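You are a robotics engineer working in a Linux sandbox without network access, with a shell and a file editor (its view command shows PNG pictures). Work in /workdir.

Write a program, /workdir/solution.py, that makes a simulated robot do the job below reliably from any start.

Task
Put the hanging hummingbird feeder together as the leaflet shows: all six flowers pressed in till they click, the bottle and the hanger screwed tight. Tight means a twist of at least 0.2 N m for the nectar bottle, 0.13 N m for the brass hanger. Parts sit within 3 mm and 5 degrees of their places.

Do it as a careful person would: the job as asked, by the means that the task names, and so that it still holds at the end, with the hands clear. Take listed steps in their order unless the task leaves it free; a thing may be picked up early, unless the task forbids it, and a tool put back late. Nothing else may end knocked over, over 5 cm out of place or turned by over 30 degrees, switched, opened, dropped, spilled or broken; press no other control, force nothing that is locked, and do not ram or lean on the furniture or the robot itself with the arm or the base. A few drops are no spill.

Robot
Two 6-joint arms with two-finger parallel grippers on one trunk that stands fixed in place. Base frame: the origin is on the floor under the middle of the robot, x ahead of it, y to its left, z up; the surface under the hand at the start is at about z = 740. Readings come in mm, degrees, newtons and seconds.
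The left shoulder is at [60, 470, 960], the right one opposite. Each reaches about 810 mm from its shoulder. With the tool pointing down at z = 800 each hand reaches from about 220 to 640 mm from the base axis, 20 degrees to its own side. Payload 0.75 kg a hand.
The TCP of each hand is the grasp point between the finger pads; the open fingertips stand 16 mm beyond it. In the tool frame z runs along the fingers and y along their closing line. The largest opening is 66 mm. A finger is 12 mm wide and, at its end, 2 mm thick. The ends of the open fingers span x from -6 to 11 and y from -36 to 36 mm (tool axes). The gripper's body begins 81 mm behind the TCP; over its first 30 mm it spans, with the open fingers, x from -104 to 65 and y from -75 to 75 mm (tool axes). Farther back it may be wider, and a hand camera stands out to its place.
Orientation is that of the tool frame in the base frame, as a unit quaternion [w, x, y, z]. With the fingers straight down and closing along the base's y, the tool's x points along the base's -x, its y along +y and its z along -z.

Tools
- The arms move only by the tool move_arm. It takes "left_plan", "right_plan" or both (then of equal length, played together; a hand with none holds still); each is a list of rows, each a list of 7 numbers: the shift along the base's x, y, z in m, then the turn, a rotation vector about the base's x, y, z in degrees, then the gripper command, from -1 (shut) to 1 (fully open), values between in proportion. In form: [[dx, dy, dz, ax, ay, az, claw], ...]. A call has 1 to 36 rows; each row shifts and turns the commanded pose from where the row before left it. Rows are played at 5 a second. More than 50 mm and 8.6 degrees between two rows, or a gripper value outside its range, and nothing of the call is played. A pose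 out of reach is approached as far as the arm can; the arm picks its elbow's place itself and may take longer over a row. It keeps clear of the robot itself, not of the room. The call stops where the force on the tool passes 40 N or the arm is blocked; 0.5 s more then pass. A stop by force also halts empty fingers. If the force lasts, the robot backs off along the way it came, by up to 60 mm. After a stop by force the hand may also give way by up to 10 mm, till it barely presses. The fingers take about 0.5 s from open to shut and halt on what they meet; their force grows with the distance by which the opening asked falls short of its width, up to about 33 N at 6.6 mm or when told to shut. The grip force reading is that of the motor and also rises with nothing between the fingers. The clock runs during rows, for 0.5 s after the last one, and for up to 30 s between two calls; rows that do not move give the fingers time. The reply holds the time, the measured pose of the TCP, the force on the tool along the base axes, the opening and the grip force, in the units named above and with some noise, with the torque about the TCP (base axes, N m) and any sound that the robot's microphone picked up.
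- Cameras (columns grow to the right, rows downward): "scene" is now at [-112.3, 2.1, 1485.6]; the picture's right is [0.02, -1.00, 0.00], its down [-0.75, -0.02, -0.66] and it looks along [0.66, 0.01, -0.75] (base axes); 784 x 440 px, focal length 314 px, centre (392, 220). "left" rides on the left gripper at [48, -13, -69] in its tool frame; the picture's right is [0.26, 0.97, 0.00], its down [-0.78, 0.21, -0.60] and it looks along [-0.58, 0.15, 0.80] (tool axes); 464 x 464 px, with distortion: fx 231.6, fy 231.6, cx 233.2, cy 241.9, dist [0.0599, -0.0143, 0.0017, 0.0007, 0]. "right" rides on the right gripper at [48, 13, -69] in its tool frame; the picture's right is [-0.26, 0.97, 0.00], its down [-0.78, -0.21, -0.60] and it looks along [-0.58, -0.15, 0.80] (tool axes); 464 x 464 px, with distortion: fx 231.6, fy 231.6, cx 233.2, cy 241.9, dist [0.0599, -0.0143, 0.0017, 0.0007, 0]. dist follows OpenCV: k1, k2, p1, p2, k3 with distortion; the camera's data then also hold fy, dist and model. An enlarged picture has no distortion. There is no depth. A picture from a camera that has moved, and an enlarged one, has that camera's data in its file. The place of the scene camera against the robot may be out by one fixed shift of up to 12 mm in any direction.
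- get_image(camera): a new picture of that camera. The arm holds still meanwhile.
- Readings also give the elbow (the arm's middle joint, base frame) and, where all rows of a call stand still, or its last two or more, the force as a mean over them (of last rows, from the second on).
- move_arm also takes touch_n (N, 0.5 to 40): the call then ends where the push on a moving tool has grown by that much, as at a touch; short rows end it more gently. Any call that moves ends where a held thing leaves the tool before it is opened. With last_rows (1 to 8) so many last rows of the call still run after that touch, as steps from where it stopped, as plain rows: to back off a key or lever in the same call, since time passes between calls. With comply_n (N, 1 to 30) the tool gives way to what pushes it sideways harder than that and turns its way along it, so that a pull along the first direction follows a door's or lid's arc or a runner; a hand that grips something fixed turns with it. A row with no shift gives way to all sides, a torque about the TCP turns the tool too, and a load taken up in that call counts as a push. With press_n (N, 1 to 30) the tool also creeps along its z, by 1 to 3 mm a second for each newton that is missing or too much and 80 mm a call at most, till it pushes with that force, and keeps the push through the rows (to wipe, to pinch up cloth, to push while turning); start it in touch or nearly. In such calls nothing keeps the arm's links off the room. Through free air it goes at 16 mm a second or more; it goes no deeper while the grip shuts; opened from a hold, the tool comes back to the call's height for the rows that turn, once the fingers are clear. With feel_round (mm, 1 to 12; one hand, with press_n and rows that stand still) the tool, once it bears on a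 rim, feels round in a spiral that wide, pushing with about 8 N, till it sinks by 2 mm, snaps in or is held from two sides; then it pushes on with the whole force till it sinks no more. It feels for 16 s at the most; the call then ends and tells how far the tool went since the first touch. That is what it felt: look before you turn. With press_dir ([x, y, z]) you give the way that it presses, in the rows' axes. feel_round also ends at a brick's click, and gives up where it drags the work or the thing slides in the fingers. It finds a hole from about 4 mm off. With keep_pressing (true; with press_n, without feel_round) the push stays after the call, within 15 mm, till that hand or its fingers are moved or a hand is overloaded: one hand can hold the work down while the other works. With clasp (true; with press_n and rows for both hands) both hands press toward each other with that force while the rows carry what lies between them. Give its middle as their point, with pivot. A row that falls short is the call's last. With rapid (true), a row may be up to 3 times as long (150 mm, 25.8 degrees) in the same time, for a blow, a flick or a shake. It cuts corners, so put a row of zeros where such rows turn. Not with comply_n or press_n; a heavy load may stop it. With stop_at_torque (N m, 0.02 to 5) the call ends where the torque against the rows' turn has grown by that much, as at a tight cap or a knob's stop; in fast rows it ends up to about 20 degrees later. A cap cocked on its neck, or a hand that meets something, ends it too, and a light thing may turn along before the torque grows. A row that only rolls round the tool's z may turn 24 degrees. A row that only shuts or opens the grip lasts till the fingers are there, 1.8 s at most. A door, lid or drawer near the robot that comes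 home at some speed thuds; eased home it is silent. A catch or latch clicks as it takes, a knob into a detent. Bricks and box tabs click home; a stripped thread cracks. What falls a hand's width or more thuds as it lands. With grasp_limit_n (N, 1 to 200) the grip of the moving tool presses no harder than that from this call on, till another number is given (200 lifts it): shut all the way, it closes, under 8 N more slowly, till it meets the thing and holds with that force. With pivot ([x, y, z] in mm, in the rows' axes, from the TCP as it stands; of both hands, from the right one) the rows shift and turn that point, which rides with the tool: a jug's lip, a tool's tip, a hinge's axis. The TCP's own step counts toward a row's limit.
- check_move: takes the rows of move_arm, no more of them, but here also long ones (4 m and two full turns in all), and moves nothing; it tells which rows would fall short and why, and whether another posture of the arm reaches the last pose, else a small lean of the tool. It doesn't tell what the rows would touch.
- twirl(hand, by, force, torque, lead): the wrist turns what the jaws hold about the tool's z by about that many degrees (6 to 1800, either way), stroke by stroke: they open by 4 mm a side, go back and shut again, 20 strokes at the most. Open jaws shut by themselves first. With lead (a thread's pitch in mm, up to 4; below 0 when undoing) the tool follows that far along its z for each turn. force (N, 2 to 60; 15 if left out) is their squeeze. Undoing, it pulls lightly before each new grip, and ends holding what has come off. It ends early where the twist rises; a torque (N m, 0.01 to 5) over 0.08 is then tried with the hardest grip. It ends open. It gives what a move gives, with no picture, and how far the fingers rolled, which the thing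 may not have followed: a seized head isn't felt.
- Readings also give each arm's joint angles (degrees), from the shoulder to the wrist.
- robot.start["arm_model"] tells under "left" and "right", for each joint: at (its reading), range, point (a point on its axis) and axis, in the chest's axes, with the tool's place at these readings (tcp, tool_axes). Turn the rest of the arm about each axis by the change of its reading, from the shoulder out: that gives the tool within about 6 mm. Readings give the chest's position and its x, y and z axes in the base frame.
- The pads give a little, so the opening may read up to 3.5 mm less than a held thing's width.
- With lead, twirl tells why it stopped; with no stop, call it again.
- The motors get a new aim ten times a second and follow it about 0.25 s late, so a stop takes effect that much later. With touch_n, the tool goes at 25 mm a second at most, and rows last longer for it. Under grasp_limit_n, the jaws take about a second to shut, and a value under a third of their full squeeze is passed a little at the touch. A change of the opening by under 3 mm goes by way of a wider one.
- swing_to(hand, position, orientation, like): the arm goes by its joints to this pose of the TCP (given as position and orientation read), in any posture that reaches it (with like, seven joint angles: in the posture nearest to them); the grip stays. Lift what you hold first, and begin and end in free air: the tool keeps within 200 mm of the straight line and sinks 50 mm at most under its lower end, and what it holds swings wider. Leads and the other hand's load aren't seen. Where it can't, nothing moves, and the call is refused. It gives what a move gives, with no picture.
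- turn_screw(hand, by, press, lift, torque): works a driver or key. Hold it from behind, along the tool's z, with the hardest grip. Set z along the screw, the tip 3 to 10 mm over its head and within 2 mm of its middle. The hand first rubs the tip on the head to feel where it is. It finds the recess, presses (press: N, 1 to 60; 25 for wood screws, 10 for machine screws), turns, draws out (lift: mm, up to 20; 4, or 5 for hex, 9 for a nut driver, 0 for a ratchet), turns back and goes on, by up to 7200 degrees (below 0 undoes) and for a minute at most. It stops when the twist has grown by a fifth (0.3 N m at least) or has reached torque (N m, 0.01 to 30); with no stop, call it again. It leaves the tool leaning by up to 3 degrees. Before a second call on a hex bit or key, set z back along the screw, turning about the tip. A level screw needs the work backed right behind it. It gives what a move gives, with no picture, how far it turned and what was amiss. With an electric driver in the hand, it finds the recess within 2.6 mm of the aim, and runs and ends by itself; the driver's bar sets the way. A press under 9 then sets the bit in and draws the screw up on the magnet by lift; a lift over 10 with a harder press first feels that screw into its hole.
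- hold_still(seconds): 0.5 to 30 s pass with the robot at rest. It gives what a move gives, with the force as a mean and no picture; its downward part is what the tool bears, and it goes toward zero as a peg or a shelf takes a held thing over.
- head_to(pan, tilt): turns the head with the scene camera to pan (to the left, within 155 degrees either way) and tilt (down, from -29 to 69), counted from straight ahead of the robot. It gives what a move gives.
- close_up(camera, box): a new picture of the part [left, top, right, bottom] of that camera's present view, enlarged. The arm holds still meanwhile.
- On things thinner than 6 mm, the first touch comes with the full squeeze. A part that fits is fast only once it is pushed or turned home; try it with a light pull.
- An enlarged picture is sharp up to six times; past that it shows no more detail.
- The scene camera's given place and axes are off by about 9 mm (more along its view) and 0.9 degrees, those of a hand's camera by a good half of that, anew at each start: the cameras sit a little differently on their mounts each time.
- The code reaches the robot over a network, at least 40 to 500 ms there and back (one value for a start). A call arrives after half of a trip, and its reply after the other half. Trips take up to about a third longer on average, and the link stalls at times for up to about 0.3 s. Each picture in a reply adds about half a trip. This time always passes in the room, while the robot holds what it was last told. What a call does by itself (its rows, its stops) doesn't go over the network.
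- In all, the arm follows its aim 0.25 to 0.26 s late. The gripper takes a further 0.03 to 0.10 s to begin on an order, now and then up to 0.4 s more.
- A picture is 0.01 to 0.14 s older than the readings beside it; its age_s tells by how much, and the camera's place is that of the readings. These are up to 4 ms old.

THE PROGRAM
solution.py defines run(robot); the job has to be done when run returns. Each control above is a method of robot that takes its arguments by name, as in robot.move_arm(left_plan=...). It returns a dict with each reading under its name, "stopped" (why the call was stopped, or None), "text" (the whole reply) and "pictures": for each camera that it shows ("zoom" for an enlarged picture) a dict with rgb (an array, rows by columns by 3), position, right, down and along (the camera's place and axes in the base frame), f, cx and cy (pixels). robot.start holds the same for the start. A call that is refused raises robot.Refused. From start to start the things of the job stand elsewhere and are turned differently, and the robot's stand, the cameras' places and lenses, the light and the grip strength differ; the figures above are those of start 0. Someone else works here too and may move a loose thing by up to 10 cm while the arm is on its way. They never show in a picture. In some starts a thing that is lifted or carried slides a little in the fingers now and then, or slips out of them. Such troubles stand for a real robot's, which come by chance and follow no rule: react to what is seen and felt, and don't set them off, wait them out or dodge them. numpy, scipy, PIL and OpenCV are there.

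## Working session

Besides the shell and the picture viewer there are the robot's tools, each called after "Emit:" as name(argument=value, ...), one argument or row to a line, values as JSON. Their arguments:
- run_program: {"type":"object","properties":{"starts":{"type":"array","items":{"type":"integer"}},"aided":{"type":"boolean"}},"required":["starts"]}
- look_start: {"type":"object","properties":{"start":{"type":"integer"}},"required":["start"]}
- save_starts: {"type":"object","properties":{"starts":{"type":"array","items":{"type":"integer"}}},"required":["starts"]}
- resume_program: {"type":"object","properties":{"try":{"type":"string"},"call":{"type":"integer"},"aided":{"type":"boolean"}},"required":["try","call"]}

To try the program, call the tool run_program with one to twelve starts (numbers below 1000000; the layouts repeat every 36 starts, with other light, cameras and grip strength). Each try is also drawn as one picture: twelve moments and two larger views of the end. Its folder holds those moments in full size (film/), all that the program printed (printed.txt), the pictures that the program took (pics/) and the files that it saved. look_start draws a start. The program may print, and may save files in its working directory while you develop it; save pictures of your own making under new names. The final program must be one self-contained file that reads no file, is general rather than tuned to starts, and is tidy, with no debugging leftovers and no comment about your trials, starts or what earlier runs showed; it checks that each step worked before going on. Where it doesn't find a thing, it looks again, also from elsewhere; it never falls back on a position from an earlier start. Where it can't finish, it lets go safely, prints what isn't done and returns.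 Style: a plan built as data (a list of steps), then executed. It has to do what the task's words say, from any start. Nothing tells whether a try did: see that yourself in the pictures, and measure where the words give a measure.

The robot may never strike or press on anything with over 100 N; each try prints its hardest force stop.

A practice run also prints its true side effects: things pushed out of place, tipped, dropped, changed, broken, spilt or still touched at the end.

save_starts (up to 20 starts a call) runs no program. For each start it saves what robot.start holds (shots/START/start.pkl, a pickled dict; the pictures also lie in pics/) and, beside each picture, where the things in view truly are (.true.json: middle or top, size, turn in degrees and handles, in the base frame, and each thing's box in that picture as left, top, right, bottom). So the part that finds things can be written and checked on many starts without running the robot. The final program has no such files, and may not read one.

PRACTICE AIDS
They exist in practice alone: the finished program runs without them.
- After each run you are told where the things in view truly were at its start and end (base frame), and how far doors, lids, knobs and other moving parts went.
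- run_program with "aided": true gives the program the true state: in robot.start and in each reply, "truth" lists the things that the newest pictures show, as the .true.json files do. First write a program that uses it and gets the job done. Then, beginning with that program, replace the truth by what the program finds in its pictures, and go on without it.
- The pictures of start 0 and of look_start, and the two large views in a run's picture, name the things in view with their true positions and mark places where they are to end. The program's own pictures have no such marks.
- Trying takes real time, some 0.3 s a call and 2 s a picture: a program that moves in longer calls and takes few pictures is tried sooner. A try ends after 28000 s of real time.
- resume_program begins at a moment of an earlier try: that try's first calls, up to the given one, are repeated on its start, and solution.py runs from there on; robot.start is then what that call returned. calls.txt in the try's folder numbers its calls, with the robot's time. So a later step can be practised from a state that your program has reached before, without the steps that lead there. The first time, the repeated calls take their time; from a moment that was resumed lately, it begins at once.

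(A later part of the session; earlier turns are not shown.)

```bash
cd /workdir && ls && wc -l src/*.py && cat src/a_geom.py src/b_shape.py src/c_parts.py
```

```text
an1.py
an2.py
an3.py
an4.py
an5.py
dev.py
dv.py
ed.py
exp
mk.py
montage.py
pics
runs
shots
solution.py
src
start0
t1.py
t2.py
t3.py
t4.py
t5.py
t6.py
tmp
  140 src/a_geom.py
  104 src/b_shape.py
   59 src/c_parts.py
  234 src/d_view.py
   89 src/e_belief.py
  118 src/f_arm.py
  299 src/g_world.py
  221 src/h_plan.py
 1264 total
"""Assembles the hummingbird feeder in the order of its leaflet.

Lengths are in mm and angles in degrees. A pose is a 4 x 4 matrix; a part's own
frame has its origin in the middle of its underside and z along its axis.
"""
import functools
import itertools
from typing import NamedTuple

import cv2
import numpy as np
from scipy import ndimage
from scipy.spatial.transform import Rotation

HANDS = ("left", "right")
UP = np.array([0.0, 0.0, 1.0])
norm = np.linalg.norm
inv = np.linalg.inv


# ------------------------------------------------------------------ geometry

def turn(vector):
    return Rotation.from_rotvec(np.asarray(vector, float), degrees=True).as_matrix()


def turn_vector(matrix):
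    return Rotation.from_matrix(matrix).as_rotvec(degrees=True)


def about_z(angle):
    c, s = np.cos(np.radians(angle)), np.sin(np.radians(angle))
    return np.array([[c, -s, 0], [s, c, 0], [0, 0, 1.0]])


def about_y(angle):
    c, s = np.cos(np.radians(angle)), np.sin(np.radians(angle))
    return np.array([[c, 0, s], [0, 1.0, 0], [-s, 0, c]])


def pose(position=(0, 0, 0), axes=np.eye(3)):
    result = np.eye(4)
    result[:3, :3], result[:3, 3] = axes, position
    return result


def apply(frame, points):
    return np.asarray(points, float) @ frame[:3, :3].T + frame[:3, 3]


def shifted(frame, offset):
    return pose(frame[:3, 3] + offset, frame[:3, :3])


def nudged(frame, change, about=np.zeros(3)):
    """A frame shifted and turned a little in its own axes, round one of its points."""
    return frame @ pose(about + change[:3], turn(change[3:])) @ pose(-about)


def difference(frame, other, about=np.zeros(3)):
    """The change that nudges frame into other."""
    step = inv(frame) @ other
    return np.r_[apply(step, about) - about, turn_vector(step[:3, :3])]


def blend(frame, other, share):
    return nudged(frame, share * difference(frame, other))


def grid(*axes):
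    return np.stack(np.meshgrid(*axes, indexing="ij"), -1)


def unit(vector):
    return vector / np.maximum(norm(vector, axis=-1, keepdims=True), 1e-9)


def heading(vector):
    return float(np.degrees(np.arctan2(vector[1], vector[0])))


def angle_between(a, b):
    return float(np.degrees(np.arctan2(norm(np.cross(a, b)), np.dot(a, b))))


def swing(a, b):
    """The smallest rotation that takes direction a to direction b."""
    return turn(unit(np.cross(a, b)) * angle_between(a, b))


def tilt_of(frame):
    return angle_between(frame[:3, 2], UP)


def wrap(angle, period=360.0):
    return (angle + period / 2) % period - period / 2


def pointing_down(yaw, tilt=0.0):
    """Tool axes with the camera looking toward yaw and the fingers tilted that way."""
    return about_z(yaw) @ about_y(180.0 - tilt)


class Kinematics:
    """Closed-form model of one arm; all six angles count right-handed."""

    LIMITS = np.array([[-170, 170], [-95, 66], [24, 168], [-170, 170], [12, 122], [-171, 171]])

    def __init__(self, model, chest):
        points = np.array(model["point"], float)
        self.shoulder = points[1] + chest
        upper = points[3] - points[1]
        self.upper = norm(upper)
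        self.fore = norm(points[5] - points[3])
        self.hand = norm(np.array(model["tcp"]) - points[5])
        self.kink = angle_between(upper, UP) - model["at"][1]

    def tool(self, q):
        waist = about_z(q[0])
        elbow = self.shoulder + waist @ about_y(q[1] + self.kink)[:, 2] * self.upper
        forearm = waist @ about_y(q[1] + q[2])
        axes = forearm @ about_z(q[3]) @ about_y(q[4]) @ about_z(q[5])
        return pose(elbow + forearm[:, 2] * self.fore + axes[:, 2] * self.hand, axes)

    def joints(self, tool):
        wrist = tool[:3, 3] - tool[:3, 2] * self.hand - self.shoulder
        cosine = (wrist @ wrist - self.upper ** 2 - self.fore ** 2) / (2 * self.upper * self.fore)
        bend = np.arccos(np.clip(cosine, -1, 1))
        lean = np.arctan2(norm(wrist[:2]), wrist[2]) - np.arctan2(
            self.fore * np.sin(bend), self.upper + self.fore * cosine)
        bend, lean, waist = np.degrees(bend), np.degrees(lean), heading(wrist)
        m = (about_z(waist) @ about_y(lean + bend)).T @ tool[:3, :3]
        return np.array([waist, lean - self.kink, bend + self.kink, heading(m[:, 2]),
                         np.degrees(np.arccos(np.clip(m[2, 2], -1, 1))),
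                         heading([-m[2, 0], m[2, 1]])])

    def slack(self, q):
        """Degrees left to the nearest joint limit; below zero the pose is out of reach."""
        return float(np.min([q - self.LIMITS[:, 0], self.LIMITS[:, 1] - q]))


# -------------------------------------------------------------------- shapes

NOTHING, RED, YELLOW, GREEN, WHITE, DARK = range(6)


class Shape:
    """A part as a set of turned bodies: (colour, profile of (radius, height), own pose).

    A dark body is the mouth of a hole: it shows from above even if it lies a little sunk.
    """

    def __init__(self, *bodies):
        self.bodies = [(colour, np.array(profile, float), where[0] if where else np.eye(4))
                       for colour, profile, *where in bodies]
        circle = np.array([about_z(a)[:, 0] for a in range(0, 360, 15)])
        self.hull = np.concatenate([apply(where, circle * r + UP * z)
                                    for _, profile, where in self.bodies for r, z in profile])
        self.hull = np.unique(self.hull.round(3), axis=0)
        self.balls = [(apply(where, UP * profile[:, 1].mean()),
                       norm(profile - (0, profile[:, 1].mean()), axis=1).max() + 0.1)
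                      for _, profile, where in self.bodies]
        self.height = self.hull[:, 2].max()
        self.radius = norm(self.hull[:, :2], axis=1).max()
        self.middle = UP * self.height / 2
        self.extent = norm(self.hull - self.middle, axis=1).max()
        self.colours = {colour for colour, _, _ in self.bodies}

    def cast(self, eye, rays):
        """Colour and distance of what each ray from the eye meets first."""
        colours, depths = np.full(len(rays), NOTHING), np.full(len(rays), np.inf)
        for (colour, profile, where), (middle, size) in zip(self.bodies, self.balls):
            near = np.flatnonzero((middle - eye) @ (middle - eye) - (rays @ (middle - eye)) ** 2 < size ** 2)
            if len(near) == 0:
                continue
            o, d = (eye - where[:3, 3]) @ where[:3, :3], rays[near] @ where[:3, :3]
            start, span = profile[:-1], np.diff(profile, axis=0)
            nr, nz = unit(span)[:, 1], -unit(span)[:, 0]
            u, v = nr * start[:, 0] + nz * (start[:, 1] - o[2]), nz * d[:, 2:]
            a, b, c = (d[:, :2] ** 2).sum(1)[:, None], (d[:, :2] @ o[:2])[:, None], o[:2] @ o[:2]
            root = nr ** 4 * (b * b - a * c) + nr ** 2 * (2 * b * u * v + a * u * u + c * v * v)
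            with np.errstate(invalid="ignore", divide="ignore"):
                for sign in (-1, 1):
                    t = (sign * np.sqrt(root) - nr ** 2 * b - u * v) / (nr ** 2 * a - v * v)
                    dr = np.sqrt(a * t * t + 2 * b * t + c) - start[:, 0]
                    dz = o[2] + t * d[:, 2:] - start[:, 1]
                    along = (dr * span[:, 0] + dz * span[:, 1]) / (span ** 2).sum(1)
                    hit = (t > 0) & (abs(along - 0.5) <= 0.5) & (abs(nr * dr + nz * dz) < 0.01)
                    t = np.where(hit, t, np.inf).min(1)
                    first = t < depths[near]
                    if colour == DARK:
                        first = (t < depths[near] + 9) & (d[:, 2] < -0.4)
                    colours[near[first]], depths[near[first]] = colour, t[first]
        return colours, depths

    def contour(self, eye, spacing):
        """Points and tangents on all rims and grazed flanks, hidden ones included."""
        points, tangents = [], []
        for _, profile, where in self.bodies:
            o, spots, ways = apply(inv(where), eye), [], []
            for r, z in dict.fromkeys((r, z) for r, z in profile.round(6).tolist() if r > 0):
                a = np.linspace(0, 2 * np.pi, int(np.clip(6.3 * r / spacing, 16, 120)), False)
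                spots.append(np.c_[r * np.cos(a), r * np.sin(a), 0 * a + z])
                ways.append(np.c_[-np.sin(a), np.cos(a), 0 * a])
            for (r, z), (dr, dz) in zip(profile.tolist(), np.diff(profile, axis=0).tolist()):
                lever, reach = dz * r - dr * (z - o[2]), dz * np.hypot(o[0], o[1])
                count = int(min(np.hypot(dr, dz) / spacing + 0.5, 30))
                if abs(lever) >= abs(reach) or count == 0:
                    continue
                share = (np.arange(count)[:, None] + 0.5) / count
                for side in (-1, 1):
                    out = about_z(heading(o) + side * np.degrees(np.arccos(lever / reach)))[:, 0]
                    spots.append(out * (r + share * dr) + UP * (z + share * dz))
                    ways.append(np.tile(unit(out * dr + UP * dz), (count, 1)))
            points.append(apply(where, np.concatenate(spots)))
            tangents.append(np.concatenate(ways) @ where[:3, :3].T)
        return np.concatenate(points), np.concatenate(tangents)

    def distance(self, points):
        """From each point to the surface; below zero inside."""
        least = np.full(len(points), np.inf)
        for _, profile, where in self.bodies:
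            local = apply(inv(where), points)
            offset = np.c_[norm(local[:, :2], axis=1), local[:, 2]][:, None] - profile[:-1]
            span = np.diff(profile, axis=0)
            along = np.clip((offset * span).sum(2) / (span ** 2).sum(1), 0, 1)
            gap = norm(offset - along[..., None] * span, axis=2).min(1)
            level = offset[..., 1] / np.where(span[:, 1] == 0, 1e-9, span[:, 1])
            crossed = (level >= 0) & (level < 1) & (level * span[:, 0] > offset[..., 0])
            least = np.minimum(least, np.where(crossed.sum(1) % 2, -gap, gap))
        return least


def rod(radius, bottom, top):
    return [(0, bottom), (radius, bottom), (radius, top), (0, top)]


def tube(inner, outer, bottom, top):
    return [(inner, bottom), (outer, bottom), (outer, top), (inner, top), (inner, bottom)]


def around(count, radius, height=0.0):
    return [pose((0, 0, height), about_z(360 * k / count)) @ pose((0, radius, 0)) for k in range(count)]



class Kind(NamedTuple):
    """What is known of a sort of part before it is seen."""
    shape: Shape
    colour: int          # by which it is looked for
    period: float        # turn after which it looks the same; 0 for any
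    rests: tuple         # tilts of its axis at which it can lie
    grip: tuple          # where the fingers pinch it: (radius, height)
    width: float         # across that place
    bite: float          # how far the fingertips reach past that place
    sag: float = 0.0     # how much lower it is pinched from the side
    rights: float = 0.0  # the lean from which it falls back on its foot
    count: int = 1


PORTS = around(6, 43.8, 4.0)
EYELET = [(10.4 + 2.1 * np.cos(a), 2.1 * np.sin(a)) for a in np.linspace(0, 2 * np.pi, 9)]
PETAL = [(0, 10.5), (5.3, 10.5), (6.2, 11.4), (6.2, 17.1), (5.3, 18), (0, 18)]
SPOKES = [spoke @ pose(axes=turn((-90, 0, 0))) for spoke in around(6, 0.0, 4.3)]
KINDS = {
    "ring": Kind(
        Shape((RED, tube(82.6, 91.7, 0, 8.6)), (RED, tube(62.6, 67, 0, 8.6)),
              *[(RED, rod(2.5, 67, 82.6), spoke) for spoke in SPOKES]),
        RED, 60, (0,), (87.2, 4.5), 9, 3.5),
    "cover": Kind(
        Shape((RED, [(17, 0), (63.2, 0), (63.2, 2), (48, 4), (22.6, 4), (22.6, 17), (17, 17), (17, 0)]),
              *[(DARK, [(0, 0.05), (4, 0.05)], port) for port in PORTS]),
        RED, 60, (0,), (0, 12), 45, 5),
    "basin": Kind(
        Shape((WHITE, [(0, 0), (67, 0), (67, 8.5), (61.8, 8.5), (60.7, 28.5), (56.5, 28.5),
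                       (56.5, 7.8), (0, 7.8)]),
              (RED, tube(12.2, 16, 7.8, 48))),
        RED, 0, (0,), (0, 39), 32, 8),
    "bottle": Kind(
        Shape((WHITE, rod(11.9, 0, 12.7)), (RED, rod(21.2, 12.7, 15.8)),
              (WHITE, [(0, 15.8), (20.2, 15.8), (25.8, 25), (28.8, 34), (28.8, 112.1), (0, 112.1)]),
              (RED, [(0, 112.1), (28.8, 112.1), (28.8, 123.3), (26.3, 125.9), (0, 125.9)]),
              (YELLOW, rod(3.6, 125.9, 162))),
        RED, 0, (0, 90), (0, 110), 57.6, 10, sag=22),
    "moat": Kind(
        Shape((GREEN, [(4.3, 0), (24.8, 0), (24.8, 22), (23, 22), (23, 3), (7.6, 3), (7.6, 26),
                       (4.3, 26), (4.3, 0)])),
        GREEN, 0, (0, 90, 180), (0, 13), 50, 7, rights=24),
    "flower": Kind(
        Shape((YELLOW, [(0, 0), (2.7, 0), (3.7, 1.5), (3.7, 10.5), (0, 10.5)]),
              *[(YELLOW, PETAL, petal) for petal in around(5, 5.2)], (DARK, [(0, 15), (2, 15)])),
        YELLOW, 72, (0, 47, 90, 180), (0, 14.5), 22, 2.8, count=6),
    "hanger": Kind(
        Shape((YELLOW, [(0, 0), (12.8, 0), (12.8, 15.5), (11.5, 16.8), (0, 16.8)]),
              (YELLOW, EYELET, pose((0, 0, 28.7), turn((90, 0, 0))))),
        YELLOW, 180, (0, 111), (0, 9), 25.6, 5, rights=24),
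}

TABLE = 740.0
WORKSPACE = np.array([[205.0, -430.0], [745.0, 790.0]])
FINGER_EDGE = np.array([[-16.5, 3.9, -24], [-2.2, 0, 16], [7.6, 0, 16], [7.6, 2.3, 16], [13.8, 14.9, -14]])
FINGERTIP = np.array([2.0, 0.0, 16.0])
WIDE_OPEN = 66.0
```

```bash
cd /workdir && cat src/d_view.py src/e_belief.py src/f_arm.py
```

```text
# -------------------------------------------------------------------- vision

WOOD = np.array([190.0, 160.0, 115.0])


def likeness(rgb, colour):
    """How much white-balanced pixels look like a colour: above 0 they do, 1 is certain."""
    r, g, b = np.moveaxis(rgb, -1, 0)
    top = np.maximum(np.maximum(r, g), b) + 12
    if colour == RED:
        return ((r - 2 * g + b) / top - 0.10) / 0.17
    if colour == YELLOW:
        return ((np.minimum(r, g * 1.15) - b) / top - 0.47) / 0.12
    if colour == GREEN:
        return ((g - np.maximum(r, b)) / top - 0.05) / 0.15
    if colour == WHITE:
        return np.minimum((b / top - 0.72) / 0.12, (top - 100) / 30)
    return (100 - top) / 25


class Fit(NamedTuple):
    """A part's pose in a camera's frame, with how well the picture bears it out."""
    frame: np.ndarray
    information: np.ndarray = np.zeros((6, 6))
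    pull: np.ndarray = np.zeros(6)
    support: float = 0.0
    seen: int = 0


class View:
    """One picture with its lens; points are in the camera's own frame."""

    def __init__(self, picture, camera, gains=1.0):
        self.camera = camera
        self.rgb = picture["rgb"].astype(np.float32) * np.float32(gains)
        self.size = np.array(self.rgb.shape[1::-1])
        self.focal = np.array([picture["f"], picture.get("fy", picture["f"])])
        self.centre = np.array([picture["cx"], picture["cy"]]) - 0.5
        self.lens = np.array(picture.get("dist", np.zeros(5)), float)
        axes = np.stack([picture["right"], picture["down"], picture["along"]], 1)
        self.reported = pose(picture["position"], Rotation.from_matrix(axes).as_matrix())
        self.blocked = np.zeros(self.rgb.shape[:2], np.uint8)

    def project(self, points):
        flat = points[..., :2] / np.maximum(points[..., 2:], 1.0)
        x, y = flat[..., 0], flat[..., 1]
        k1, k2, p1, p2, _ = self.lens
        r2 = np.minimum(x * x + y * y, 3.0)
        bend = np.stack([2 * p1 * x * y + p2 * (r2 + 2 * x * x),
                         p1 * (r2 + 2 * y * y) + 2 * p2 * x * y], -1)
        return (flat * (1 + k1 * r2 + k2 * r2 * r2)[..., None] + bend) * self.focal + self.centre

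    def rays(self, pixels):
        flat = (np.asarray(pixels, float).reshape(-1, 1, 2) - self.centre) / self.focal
        flat = cv2.undistortPoints(flat, np.eye(3), self.lens)[:, 0]
        return unit(np.c_[flat, np.ones(len(flat))])

    def sample(self, pixels):
        pixels = pixels.astype(np.float32)
        return cv2.remap(self.rgb, pixels[..., 0], pixels[..., 1], cv2.INTER_LINEAR,
                         borderMode=cv2.BORDER_REPLICATE)

    def shows(self, pixels, margin=3):
        inside = ((pixels > margin) & (pixels < self.size - 1 - margin)).all(-1)
        index = np.clip(np.nan_to_num(pixels), 0, self.size - 1).astype(int)
        return inside & (self.blocked[index[..., 1], index[..., 0]] == 0)

    def scale(self, point):
        """Pixels to the mm at a point."""
        return self.focal[0] / max(point[2], 20.0)

    def normals(self, frame, points, tangents):
        step = self.project(apply(frame, points + 0.05 * tangents)) - self.project(apply(frame, points))
        return unit(step) @ [[0, 1], [-1, 0]]

    def cast(self, things, pixels):
        """Colour, distance and index of the first of these (shape, frame) pairs at each pixel."""
        rays = self.rays(pixels)
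        colours, owners = np.full(len(rays), NOTHING), np.full(len(rays), -1)
        depths = np.full(len(rays), np.inf)
        for index, (shape, frame) in enumerate(things):
            near = np.flatnonzero(norm(np.cross(rays, apply(frame, shape.middle)), axis=1) < shape.extent + 1)
            if len(near):
                colour, depth = shape.cast(inv(frame)[:3, 3], rays[near] @ frame[:3, :3])
                first = depth < depths[near]
                colours[near[first]], depths[near[first]], owners[near[first]] = colour[first], depth[first], index
        return colours, depths, owners

    def outline(self, shape, frame, others=()):
        """Points of the part where one colour borders on another, with their normals."""
        eye = inv(frame)[:3, 3]
        spacing = min(5.0 / self.scale(apply(frame, shape.middle)), shape.radius / 5)
        points, tangents = shape.contour(eye, spacing)
        pixels, normals = self.project(apply(frame, points)), self.normals(frame, points, tangents)
        keep = self.shows(pixels) & (apply(frame, points)[:, 2] > 20)
        points, pixels, normals = points[keep], pixels[keep], normals[keep]
        if len(points) == 0:
            return points, normals, np.zeros((0, 2), int)
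        probes = pixels + np.array([-0.1, 0.1, -1.5, 1.5])[:, None, None] * normals
        colours, depths, owners = (a.reshape(4, -1) for a in self.cast([(shape, frame), *others], probes))
        keep = (colours[0] != colours[1]) & (colours[:2] == colours[2:]).all(0) & (owners[:2] == 0).any(0)
        keep &= norm(points - eye, axis=1) < depths[:2].min(0) + 4
        return points[keep], normals[keep], colours[:2, keep].T

    def edges(self, pixels, normals, sides, span):
        """Offsets along the normals to the nearest strong edge between the expected colours."""
        step = max(0.5, span / 14)
        gap = int(round(max(1.0, self.focal[0] / 500, step) / step))
        count = int(span / step) + 2 * gap
        offsets = np.arange(-count, count + 1) * step
        strips = self.sample(pixels[:, None] + offsets[None, :, None] * normals[:, None])
        smooth = ndimage.gaussian_filter1d(strips, gap * 0.6, axis=1, mode="nearest")
        strength = norm(smooth[:, 3 * gap:-gap] - smooth[:, gap:-3 * gap], axis=2)
        before, after = smooth[:, :-4 * gap], smooth[:, 4 * gap:]
        offsets = offsets[2 * gap:-2 * gap]
        contrast = np.zeros_like(strength)
        for side, (own, other) in enumerate(((before, after), (after, before))):
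            for colour in set(sides[:, side]) - {NOTHING}:
                rows = sides[:, side] == colour
                if colour == DARK:
                    change = 2 * np.log((other[rows].max(2) + 5) / (own[rows].max(2) + 5))
                else:
                    inside = likeness(own[rows], colour)
                    change = np.minimum(inside - likeness(other[rows], colour), 2 * inside + 2)
                contrast[rows] = np.maximum(contrast[rows], np.clip(change - 0.25, 0, 1))
        peaks = np.zeros_like(strength, bool)
        peaks[:, 1:-1] = (strength[:, 1:-1] >= strength[:, :-2]) & (strength[:, 1:-1] > strength[:, 2:])
        merit = peaks * contrast * np.sqrt(strength) * (1 - 0.5 * (offsets / span) ** 2)
        best = np.clip(merit.argmax(1), 1, len(offsets) - 2)
        rows = np.arange(len(pixels))
        low, mid, high = (strength[rows, best + k] for k in (-1, 0, 1))
        fine = np.clip(0.5 * (high - low) / np.maximum(2 * mid - low - high, 1e-6), -0.5, 0.5)
        return offsets[best] + fine * step, merit[rows, best] > 0.5

    def align(self, outline, placed, doubt, reach, close):
        """Pull an outline onto the picture's edges, which lie within reach (pixels).

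        placed(change) is the pose for six small changes, whose prior covariance is doubt.
        """
        prior, change = inv(doubt), np.zeros(6)
        blur = max(1.0, self.focal[0] / 700)
        spans = np.geomspace(max(reach, 3 * blur), 2.5 * blur, 4)
        for span in [*spans, spans[-1]]:
            points, normals, sides = outline(placed(change))
            if len(points) < 8:
                return Fit(placed(np.zeros(6)))
            pixels = self.project(apply(placed(change), points))
            offsets, found = self.edges(pixels, normals, sides, span)
            slopes = np.stack([((self.project(apply(placed(change + 0.01 * e), points)) - pixels)
                                * normals).sum(1) / 0.01 for e in np.eye(6)], 1)
            noise, step = max(span / 4, 0.6 * blur), np.zeros(6)
            for _ in range(5):
                weights = found / (1 + ((slopes @ step - offsets) / noise) ** 2) ** 2 / noise ** 2
                weights *= min(1.0, 60 / len(points))
                information = (slopes.T * weights) @ slopes
                step = np.linalg.solve(information + prior, (slopes.T * weights) @ offsets - prior @ change)
            change = change + step
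        agree = found & (abs(slopes @ step - offsets) < max(1.2 * blur, close))
        return Fit(placed(change), information, prior @ change, float(agree.mean()), int(agree.sum()))

    def refine(self, shape, frame, doubt, reach=3.0, others=()):
        """Fit a part whose edges lie within reach (mm) of where frame puts them."""
        scale = self.scale(apply(frame, shape.middle))
        return self.align(lambda at: self.outline(shape, at, others),
                          lambda change: nudged(frame, change, shape.middle), doubt, reach * scale, 0.35 * scale)

    def match(self, shape, frame, reach, others=()):
        """Slide a part's colours over the picture by up to reach (mm): the best pose and its score."""
        middle = apply(frame, shape.middle)
        corners = np.clip(self.project(apply(frame, shape.hull)), -20, self.size + 20)
        cell = max(1.0, np.ptp(corners, axis=0).max() / (40 + shape.extent / 3))
        count = np.ceil(np.ptp(corners, axis=0) / cell).astype(int) + 9
        slide = int(min(reach * self.scale(middle) / cell, 120)) + 1
        pixels = grid(*(np.arange(-slide, n + slide) - 4 for n in count)) * cell + corners.min(0)
        drawn = self.cast([(shape, frame), *others], pixels[slide:-slide, slide:-slide])
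        colours, _, owners = (a.reshape(count) for a in drawn)
        rgb, shown = self.sample(pixels), self.shows(pixels, 0).astype(np.float32)
        hits, weights = np.zeros((2, 2 * slide + 1, 2 * slide + 1))
        for colour in shape.colours:
            inside = (colours == colour) & (owners == 0)
            if inside.sum() > 3:
                band = ndimage.binary_dilation(inside, iterations=3) & (colours != colour)
                alike = 0.5 + likeness(rgb, colour)
                if colour == DARK:
                    alike = 3 - 3.5 * rgb.max(2) / (ndimage.grey_closing(rgb.max(2), size=11) + 1)
                    band[:] = False
                alike = np.clip(alike, 0, 1).astype(np.float32) * shown
                template = inside - band * (0.2 if colour == WHITE else 0.8)
                area = cv2.matchTemplate(shown, inside.astype(np.float32), cv2.TM_CCORR)
                share = cv2.matchTemplate(alike, template.astype(np.float32), cv2.TM_CCORR)
                hits += share / np.maximum(area, 0.7 * inside.sum()) * inside.sum() ** 0.25
                weights += inside.sum() ** 0.25
        scores = hits / np.maximum(weights, 1e-9)
        best = np.array(np.unravel_index(scores.argmax(), scores.shape))
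        ray = self.rays(self.project(middle) + (best - slide) * cell)[0]
        return shifted(frame, ray * middle[2] / ray[2] - middle), float(scores.max())

    def quality(self, shape, fit, others):
        """How well both the edges and the colours bear a fit out, up to 1."""
        return fit.support * self.match(shape, fit.frame, 0, others)[1] if fit.seen > 10 else 0.0

    def find_fingers(self, tool, opening):
        """Fit the fingertips; tool is about where the tool frame lies in the camera's."""
        points, tangents = [], []
        for side in (-1, 1):
            edge = (FINGER_EDGE + [0, opening / 2, 0]) * [1, side, 1]
            for first, count in ((0, 14), (1, 5), (3, 14)):
                points += list(np.linspace(edge[first], edge[first + 1], count + 2)[1:-1])
                tangents += [unit(edge[first + 1] - edge[first]) * side] * count
        points, tangents = np.array(points), np.array(tangents)
        guesses = [shifted(tool, offset) for offset in grid(*[np.arange(-12, 13, 2.0)] * 3).reshape(-1, 3)]
        pixels = self.project(np.array([apply(guess, points) for guess in guesses]))
        across = 4 * self.normals(tool, points, tangents)
        lighter = np.log((self.sample(pixels - across).max(2) + 5) / (self.sample(pixels + across).max(2) + 5))
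        guess = guesses[np.clip(lighter, -0.3, 0.5).sum(1).argmax()]
        sides = np.tile([NOTHING, DARK], (len(points), 1))
        return self.align(lambda at: (points, self.normals(at, points, tangents), sides),
                          lambda change: nudged(guess, change), np.diag([25, 25, 25, 1, 1, 1.0]), 8, 1)

    def block_fingers(self, tool, opening):
        """Mark what the fingers hide."""
        wedges = []
        for side in (-1, 1):
            edge = self.project(apply(tool, (FINGER_EDGE + [0, opening / 2, 0]) * [1, side, 1]))
            ends = [edge[a] + 900 * unit(edge[a] - edge[b]) for a, b in ((4, 3), (0, 1))]
            wedges.append(np.r_[edge, ends].round().astype(np.int32))
        for wedge in wedges if opening > 15 else [cv2.convexHull(np.concatenate(wedges))]:
            cv2.fillPoly(self.blocked, [wedge], 1)
        grey = (self.rgb.max(2) < 105) & (np.ptp(self.rgb, axis=2) < 22)
        bulge = cv2.morphologyEx(grey.astype(np.uint8), cv2.MORPH_OPEN, np.ones((17, 17)))
        self.blocked |= bulge & cv2.dilate(self.blocked, np.ones((61, 61)))
        self.blocked = cv2.dilate(self.blocked, np.ones((7, 7)))


# ---------------------------------------------------------------- estimation

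def variance(shift, turning):
    """Covariance of three shifts and three turns; each is one deviation or three."""
    return np.diag(np.r_[np.broadcast_to(shift, 3), np.broadcast_to(turning, 3)] ** 2.0)


class Belief:
    """A Kalman filter over named blocks of six errors: of cameras, joints and parts."""

    def __init__(self):
        self.rows, self.mean, self.covariance = {}, np.zeros(0), np.zeros((0, 0))

    def __getitem__(self, name):
        return self.mean[self.rows[name]]

    def fade(self, name, keep, fresh):
        """Keep a share of what is known of a block and add fresh doubt."""
        if name not in self.rows:
            self.rows[name] = np.arange(6) + len(self.mean)
            self.mean, self.covariance = np.pad(self.mean, (0, 6)), np.pad(self.covariance, (0, 6))
        rows = self.rows[name]
        self.mean[rows] *= keep
        self.covariance[rows] *= keep
        self.covariance[:, rows] *= keep
        self.covariance[np.ix_(rows, rows)] += fresh

    def slopes(self, names, function):
        value, slopes = function(), np.zeros((6, len(self.mean)))
        for row in np.concatenate([self.rows[name] for name in names]):
            self.mean[row] += 1e-3
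            slopes[:, row] = (function() - value) / 1e-3
            self.mean[row] -= 1e-3
        return value, slopes

    def doubt(self, names, function):
        _, slopes = self.slopes(names, function)
        return slopes @ self.covariance @ slopes.T

    def learn(self, names, miss, noise, gate=40.0):
        """Take in that miss() should be zero, unless that is too much of a surprise."""
        before = self.mean.copy()
        for _ in range(2):
            value, slopes = self.slopes(names, miss)
            value = value + slopes @ (before - self.mean)
            weight = inv(slopes @ self.covariance @ slopes.T + noise)
            gain = self.covariance @ slopes.T @ weight
            self.mean = before - gain @ value
        if value @ weight @ value > gate:
            self.mean = before
            return False
        rest = np.eye(len(before)) - gain @ slopes
        self.covariance = rest @ self.covariance @ rest.T + gain @ noise @ gain.T
        return True

    def learn_fit(self, names, predict, fit, about, blur):
        """Take in a fit of what predict() places in the camera's frame; blur is the model's error."""
        noise = inv(fit.information + 1e-4 * np.eye(6))
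        return self.learn(names, lambda: difference(fit.frame, predict(), about) - noise @ fit.pull, noise + blur)


class Part:
    """A part at rest, or riding in the hand of an arm."""

    def __init__(self, name, belief, frame, doubt):
        self.name, self.kind, self.shape = name, KINDS[name], KINDS[name].shape
        self.belief, self.fitted = belief, False
        self.put(frame, doubt)

    def put(self, frame, doubt, arm=None):
        """Start afresh from a pose; doubt is in the axes of the base, or of the holding tool."""
        self.arm, self.anchored = arm, inv(arm.tool()) @ frame if arm else frame
        self.belief.fade(self, 0.0, doubt)

    def blocks(self):
        return [self] + (self.arm.blocks if self.arm else [])

    def local(self):
        """Its pose in the base frame, or in the holding tool's."""
        middle = pose(apply(self.anchored, self.shape.middle))
        return nudged(middle, self.belief[self]) @ inv(middle) @ self.anchored

    def frame(self):
        return self.arm.tool() @ self.local() if self.arm else self.local()

    def middle(self):
        return apply(self.frame(), self.shape.middle)


# ---------------------------------------------------------------------- arms

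class Arm:
    """One arm: its readings, its true pose by the belief, and moves that allow for its friction."""

    FLEX = variance(0.9, 0.25)
    PLAY = np.array([0.13, 1.1, 0.4, 0.2, 0.25, 0.2])
    LEAST_MOVE = np.array([0.0, 0.5, 0.9, 0.7, 0.0, 0.7])

    def __init__(self, robot, hand, belief):
        self.robot, self.hand, self.belief = robot, hand, belief
        self.kinematics = Kinematics(robot.start["arm_model"][hand], np.array(robot.start["chest position"]))
        self.blocks = [(hand, "joints"), (hand, "flex")]
        belief.fade((hand, "joints"), 0.0, variance((1.5, 2.0, 2.0), (2.0, 2.0, 3.0)))
        belief.fade((hand, "flex"), 0.0, self.FLEX)
        belief.fade((hand, "mount"), 0.0, variance(3.5, 0.4))
        self.lead, self.claw, self.q = np.zeros(6), WIDE_OPEN, None
        self.read(robot.start)
        self.mount = inv(self.kinematics.tool(self.q)) @ View(robot.start["pictures"][hand], hand).reported

    def read(self, reply):
        w, *xyz = reply[self.hand + "_orientation"]
        q = self.kinematics.joints(pose(reply[self.hand + "_position"], Rotation.from_quat([*xyz, w]).as_matrix()))
        if self.q is not None:
            keep = np.exp(-norm(q - self.q) / 60)
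            self.belief.fade((self.hand, "flex"), keep, (1 - keep ** 2) * self.FLEX)
        self.q, self.reply = q, reply
        self.opening, self.force = reply[self.hand + "_opening"], np.array(reply[self.hand + "_force"])

    def tool(self, q=None):
        """Where the tool truly is at these readings."""
        q = self.q if q is None else q
        return nudged(self.kinematics.tool(q + self.belief[self.hand, "joints"]), self.belief[self.hand, "flex"])

    def joints(self, tool):
        """The readings at which the tool truly has this pose."""
        flex = nudged(np.eye(4), self.belief[self.hand, "flex"])
        return self.kinematics.joints(tool @ inv(flex)) - self.belief[self.hand, "joints"]

    def slack(self, tool):
        offsets = self.belief[self.hand, "joints"]
        q = self.kinematics.joints(tool)
        return min(self.kinematics.slack(q), self.kinematics.slack(q - offsets))

    def camera(self):
        """The hand camera in the tool frame."""
        return nudged(self.mount, self.belief[self.hand, "mount"])

    def line(self, start, end, step=20.0):
        """Joint readings along a straight line of the tool."""
        gap = difference(start, end)
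        count = int(max(norm(gap[:3]) / step, norm(gap[3:]) / 5)) + 1
        path = [self.joints(blend(start, end, (k + 1) / count)) for k in range(count)]
        return list(np.clip(path, *self.kinematics.LIMITS.T))

    def arc(self, start, end, step=35.0):
        """Joint readings along an eased straight line of the joints."""
        gap = difference(self.tool(start), self.tool(end))
        count = int(1.5 * max(norm(gap[:3]) / step, abs(end - start).max() / 9, norm(gap[3:]) / 7.5)) + 1
        return [start + (end - start) * (0.5 - 0.5 * np.cos(np.pi * (k + 1) / count)) for k in range(count)]

    def send(self, rows, **options):
        plan = [[*(row[:3] / 1000), *row[3:], 2 * self.claw / WIDE_OPEN - 1] for row in rows]
        self.read(self.robot.move_arm(**{self.hand + "_plan": np.array(plan).tolist()}, **options))
        return self.reply["stopped"]

    def follow(self, path, settle=0, **options):
        """Go through these joint readings; the command leads each joint by its play. Tells of a stop."""
        aims, last, lead = [self.q + self.lead], self.q, self.lead
        for q in path:
            moving = abs(q - last) > 0.02
            lead = np.where(moving, np.sign(q - last) * self.PLAY, lead)
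            last = np.where(moving, q, last)
            aims.append(q + lead)
        rows = []
        for a, b in itertools.pairwise(self.kinematics.tool(aim) for aim in aims):
            row = np.r_[b[:3, 3] - a[:3, 3], turn_vector(b[:3, :3] @ a[:3, :3].T)]
            count = int(max(norm(row[:3]) / 49, norm(row[3:]) / 8.5)) + 1
            rows += [row / count] * count
        rows += [np.zeros(6)] * settle
        for first in range(0, len(rows), 36):
            if self.send(rows[first:first + 36], **options):
                self.lead = np.zeros(6)
                return self.reply["stopped"]
        self.lead = lead
        return None

    def step_to(self, goal, point):
        """Readings that bring a point of the tool to its goal without tiny moves of joints that stick."""
        def miss(q):
            tool = self.tool(q)
            return np.r_[(apply(tool, point) - apply(goal, point)) * (1, 1, 0.5),
                         0.2 * turn_vector(tool[:3, :3] @ goal[:3, :3].T)]

        q, free = np.clip(self.joints(goal), *self.kinematics.LIMITS.T), np.ones(6, bool)
        slopes = np.stack([miss(q + 0.01 * e) - miss(q) for e in np.eye(6)], 1) / 0.01
        for joint in (5, 3, 2, 1):
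            if abs(q - self.q)[joint] < self.LEAST_MOVE[joint]:
                q[joint], free[joint] = self.q[joint], False
                q[free] -= np.linalg.lstsq(slopes[:, free], miss(q), rcond=None)[0]
        return q

    def reach(self, goal, point=FINGERTIP, tolerance=0.8, step=15.0, tries=4):
        """Go straight to a true pose and correct what the readings show to be missing."""
        for _ in range(tries):
            q = self.step_to(goal, point)
            if self.follow(self.line(self.tool(), self.tool(q), step), settle=2):
                break
            miss = apply(goal, point) - apply(self.tool(), point)
            if norm(miss[:2]) < tolerance and abs(miss[2]) < 4.5:
                break
        return self.reply["stopped"]

    def grip(self, opening, **options):
        self.claw = float(np.clip(opening, 0, WIDE_OPEN))
        self.send(np.zeros((2, 6)), **options)
```

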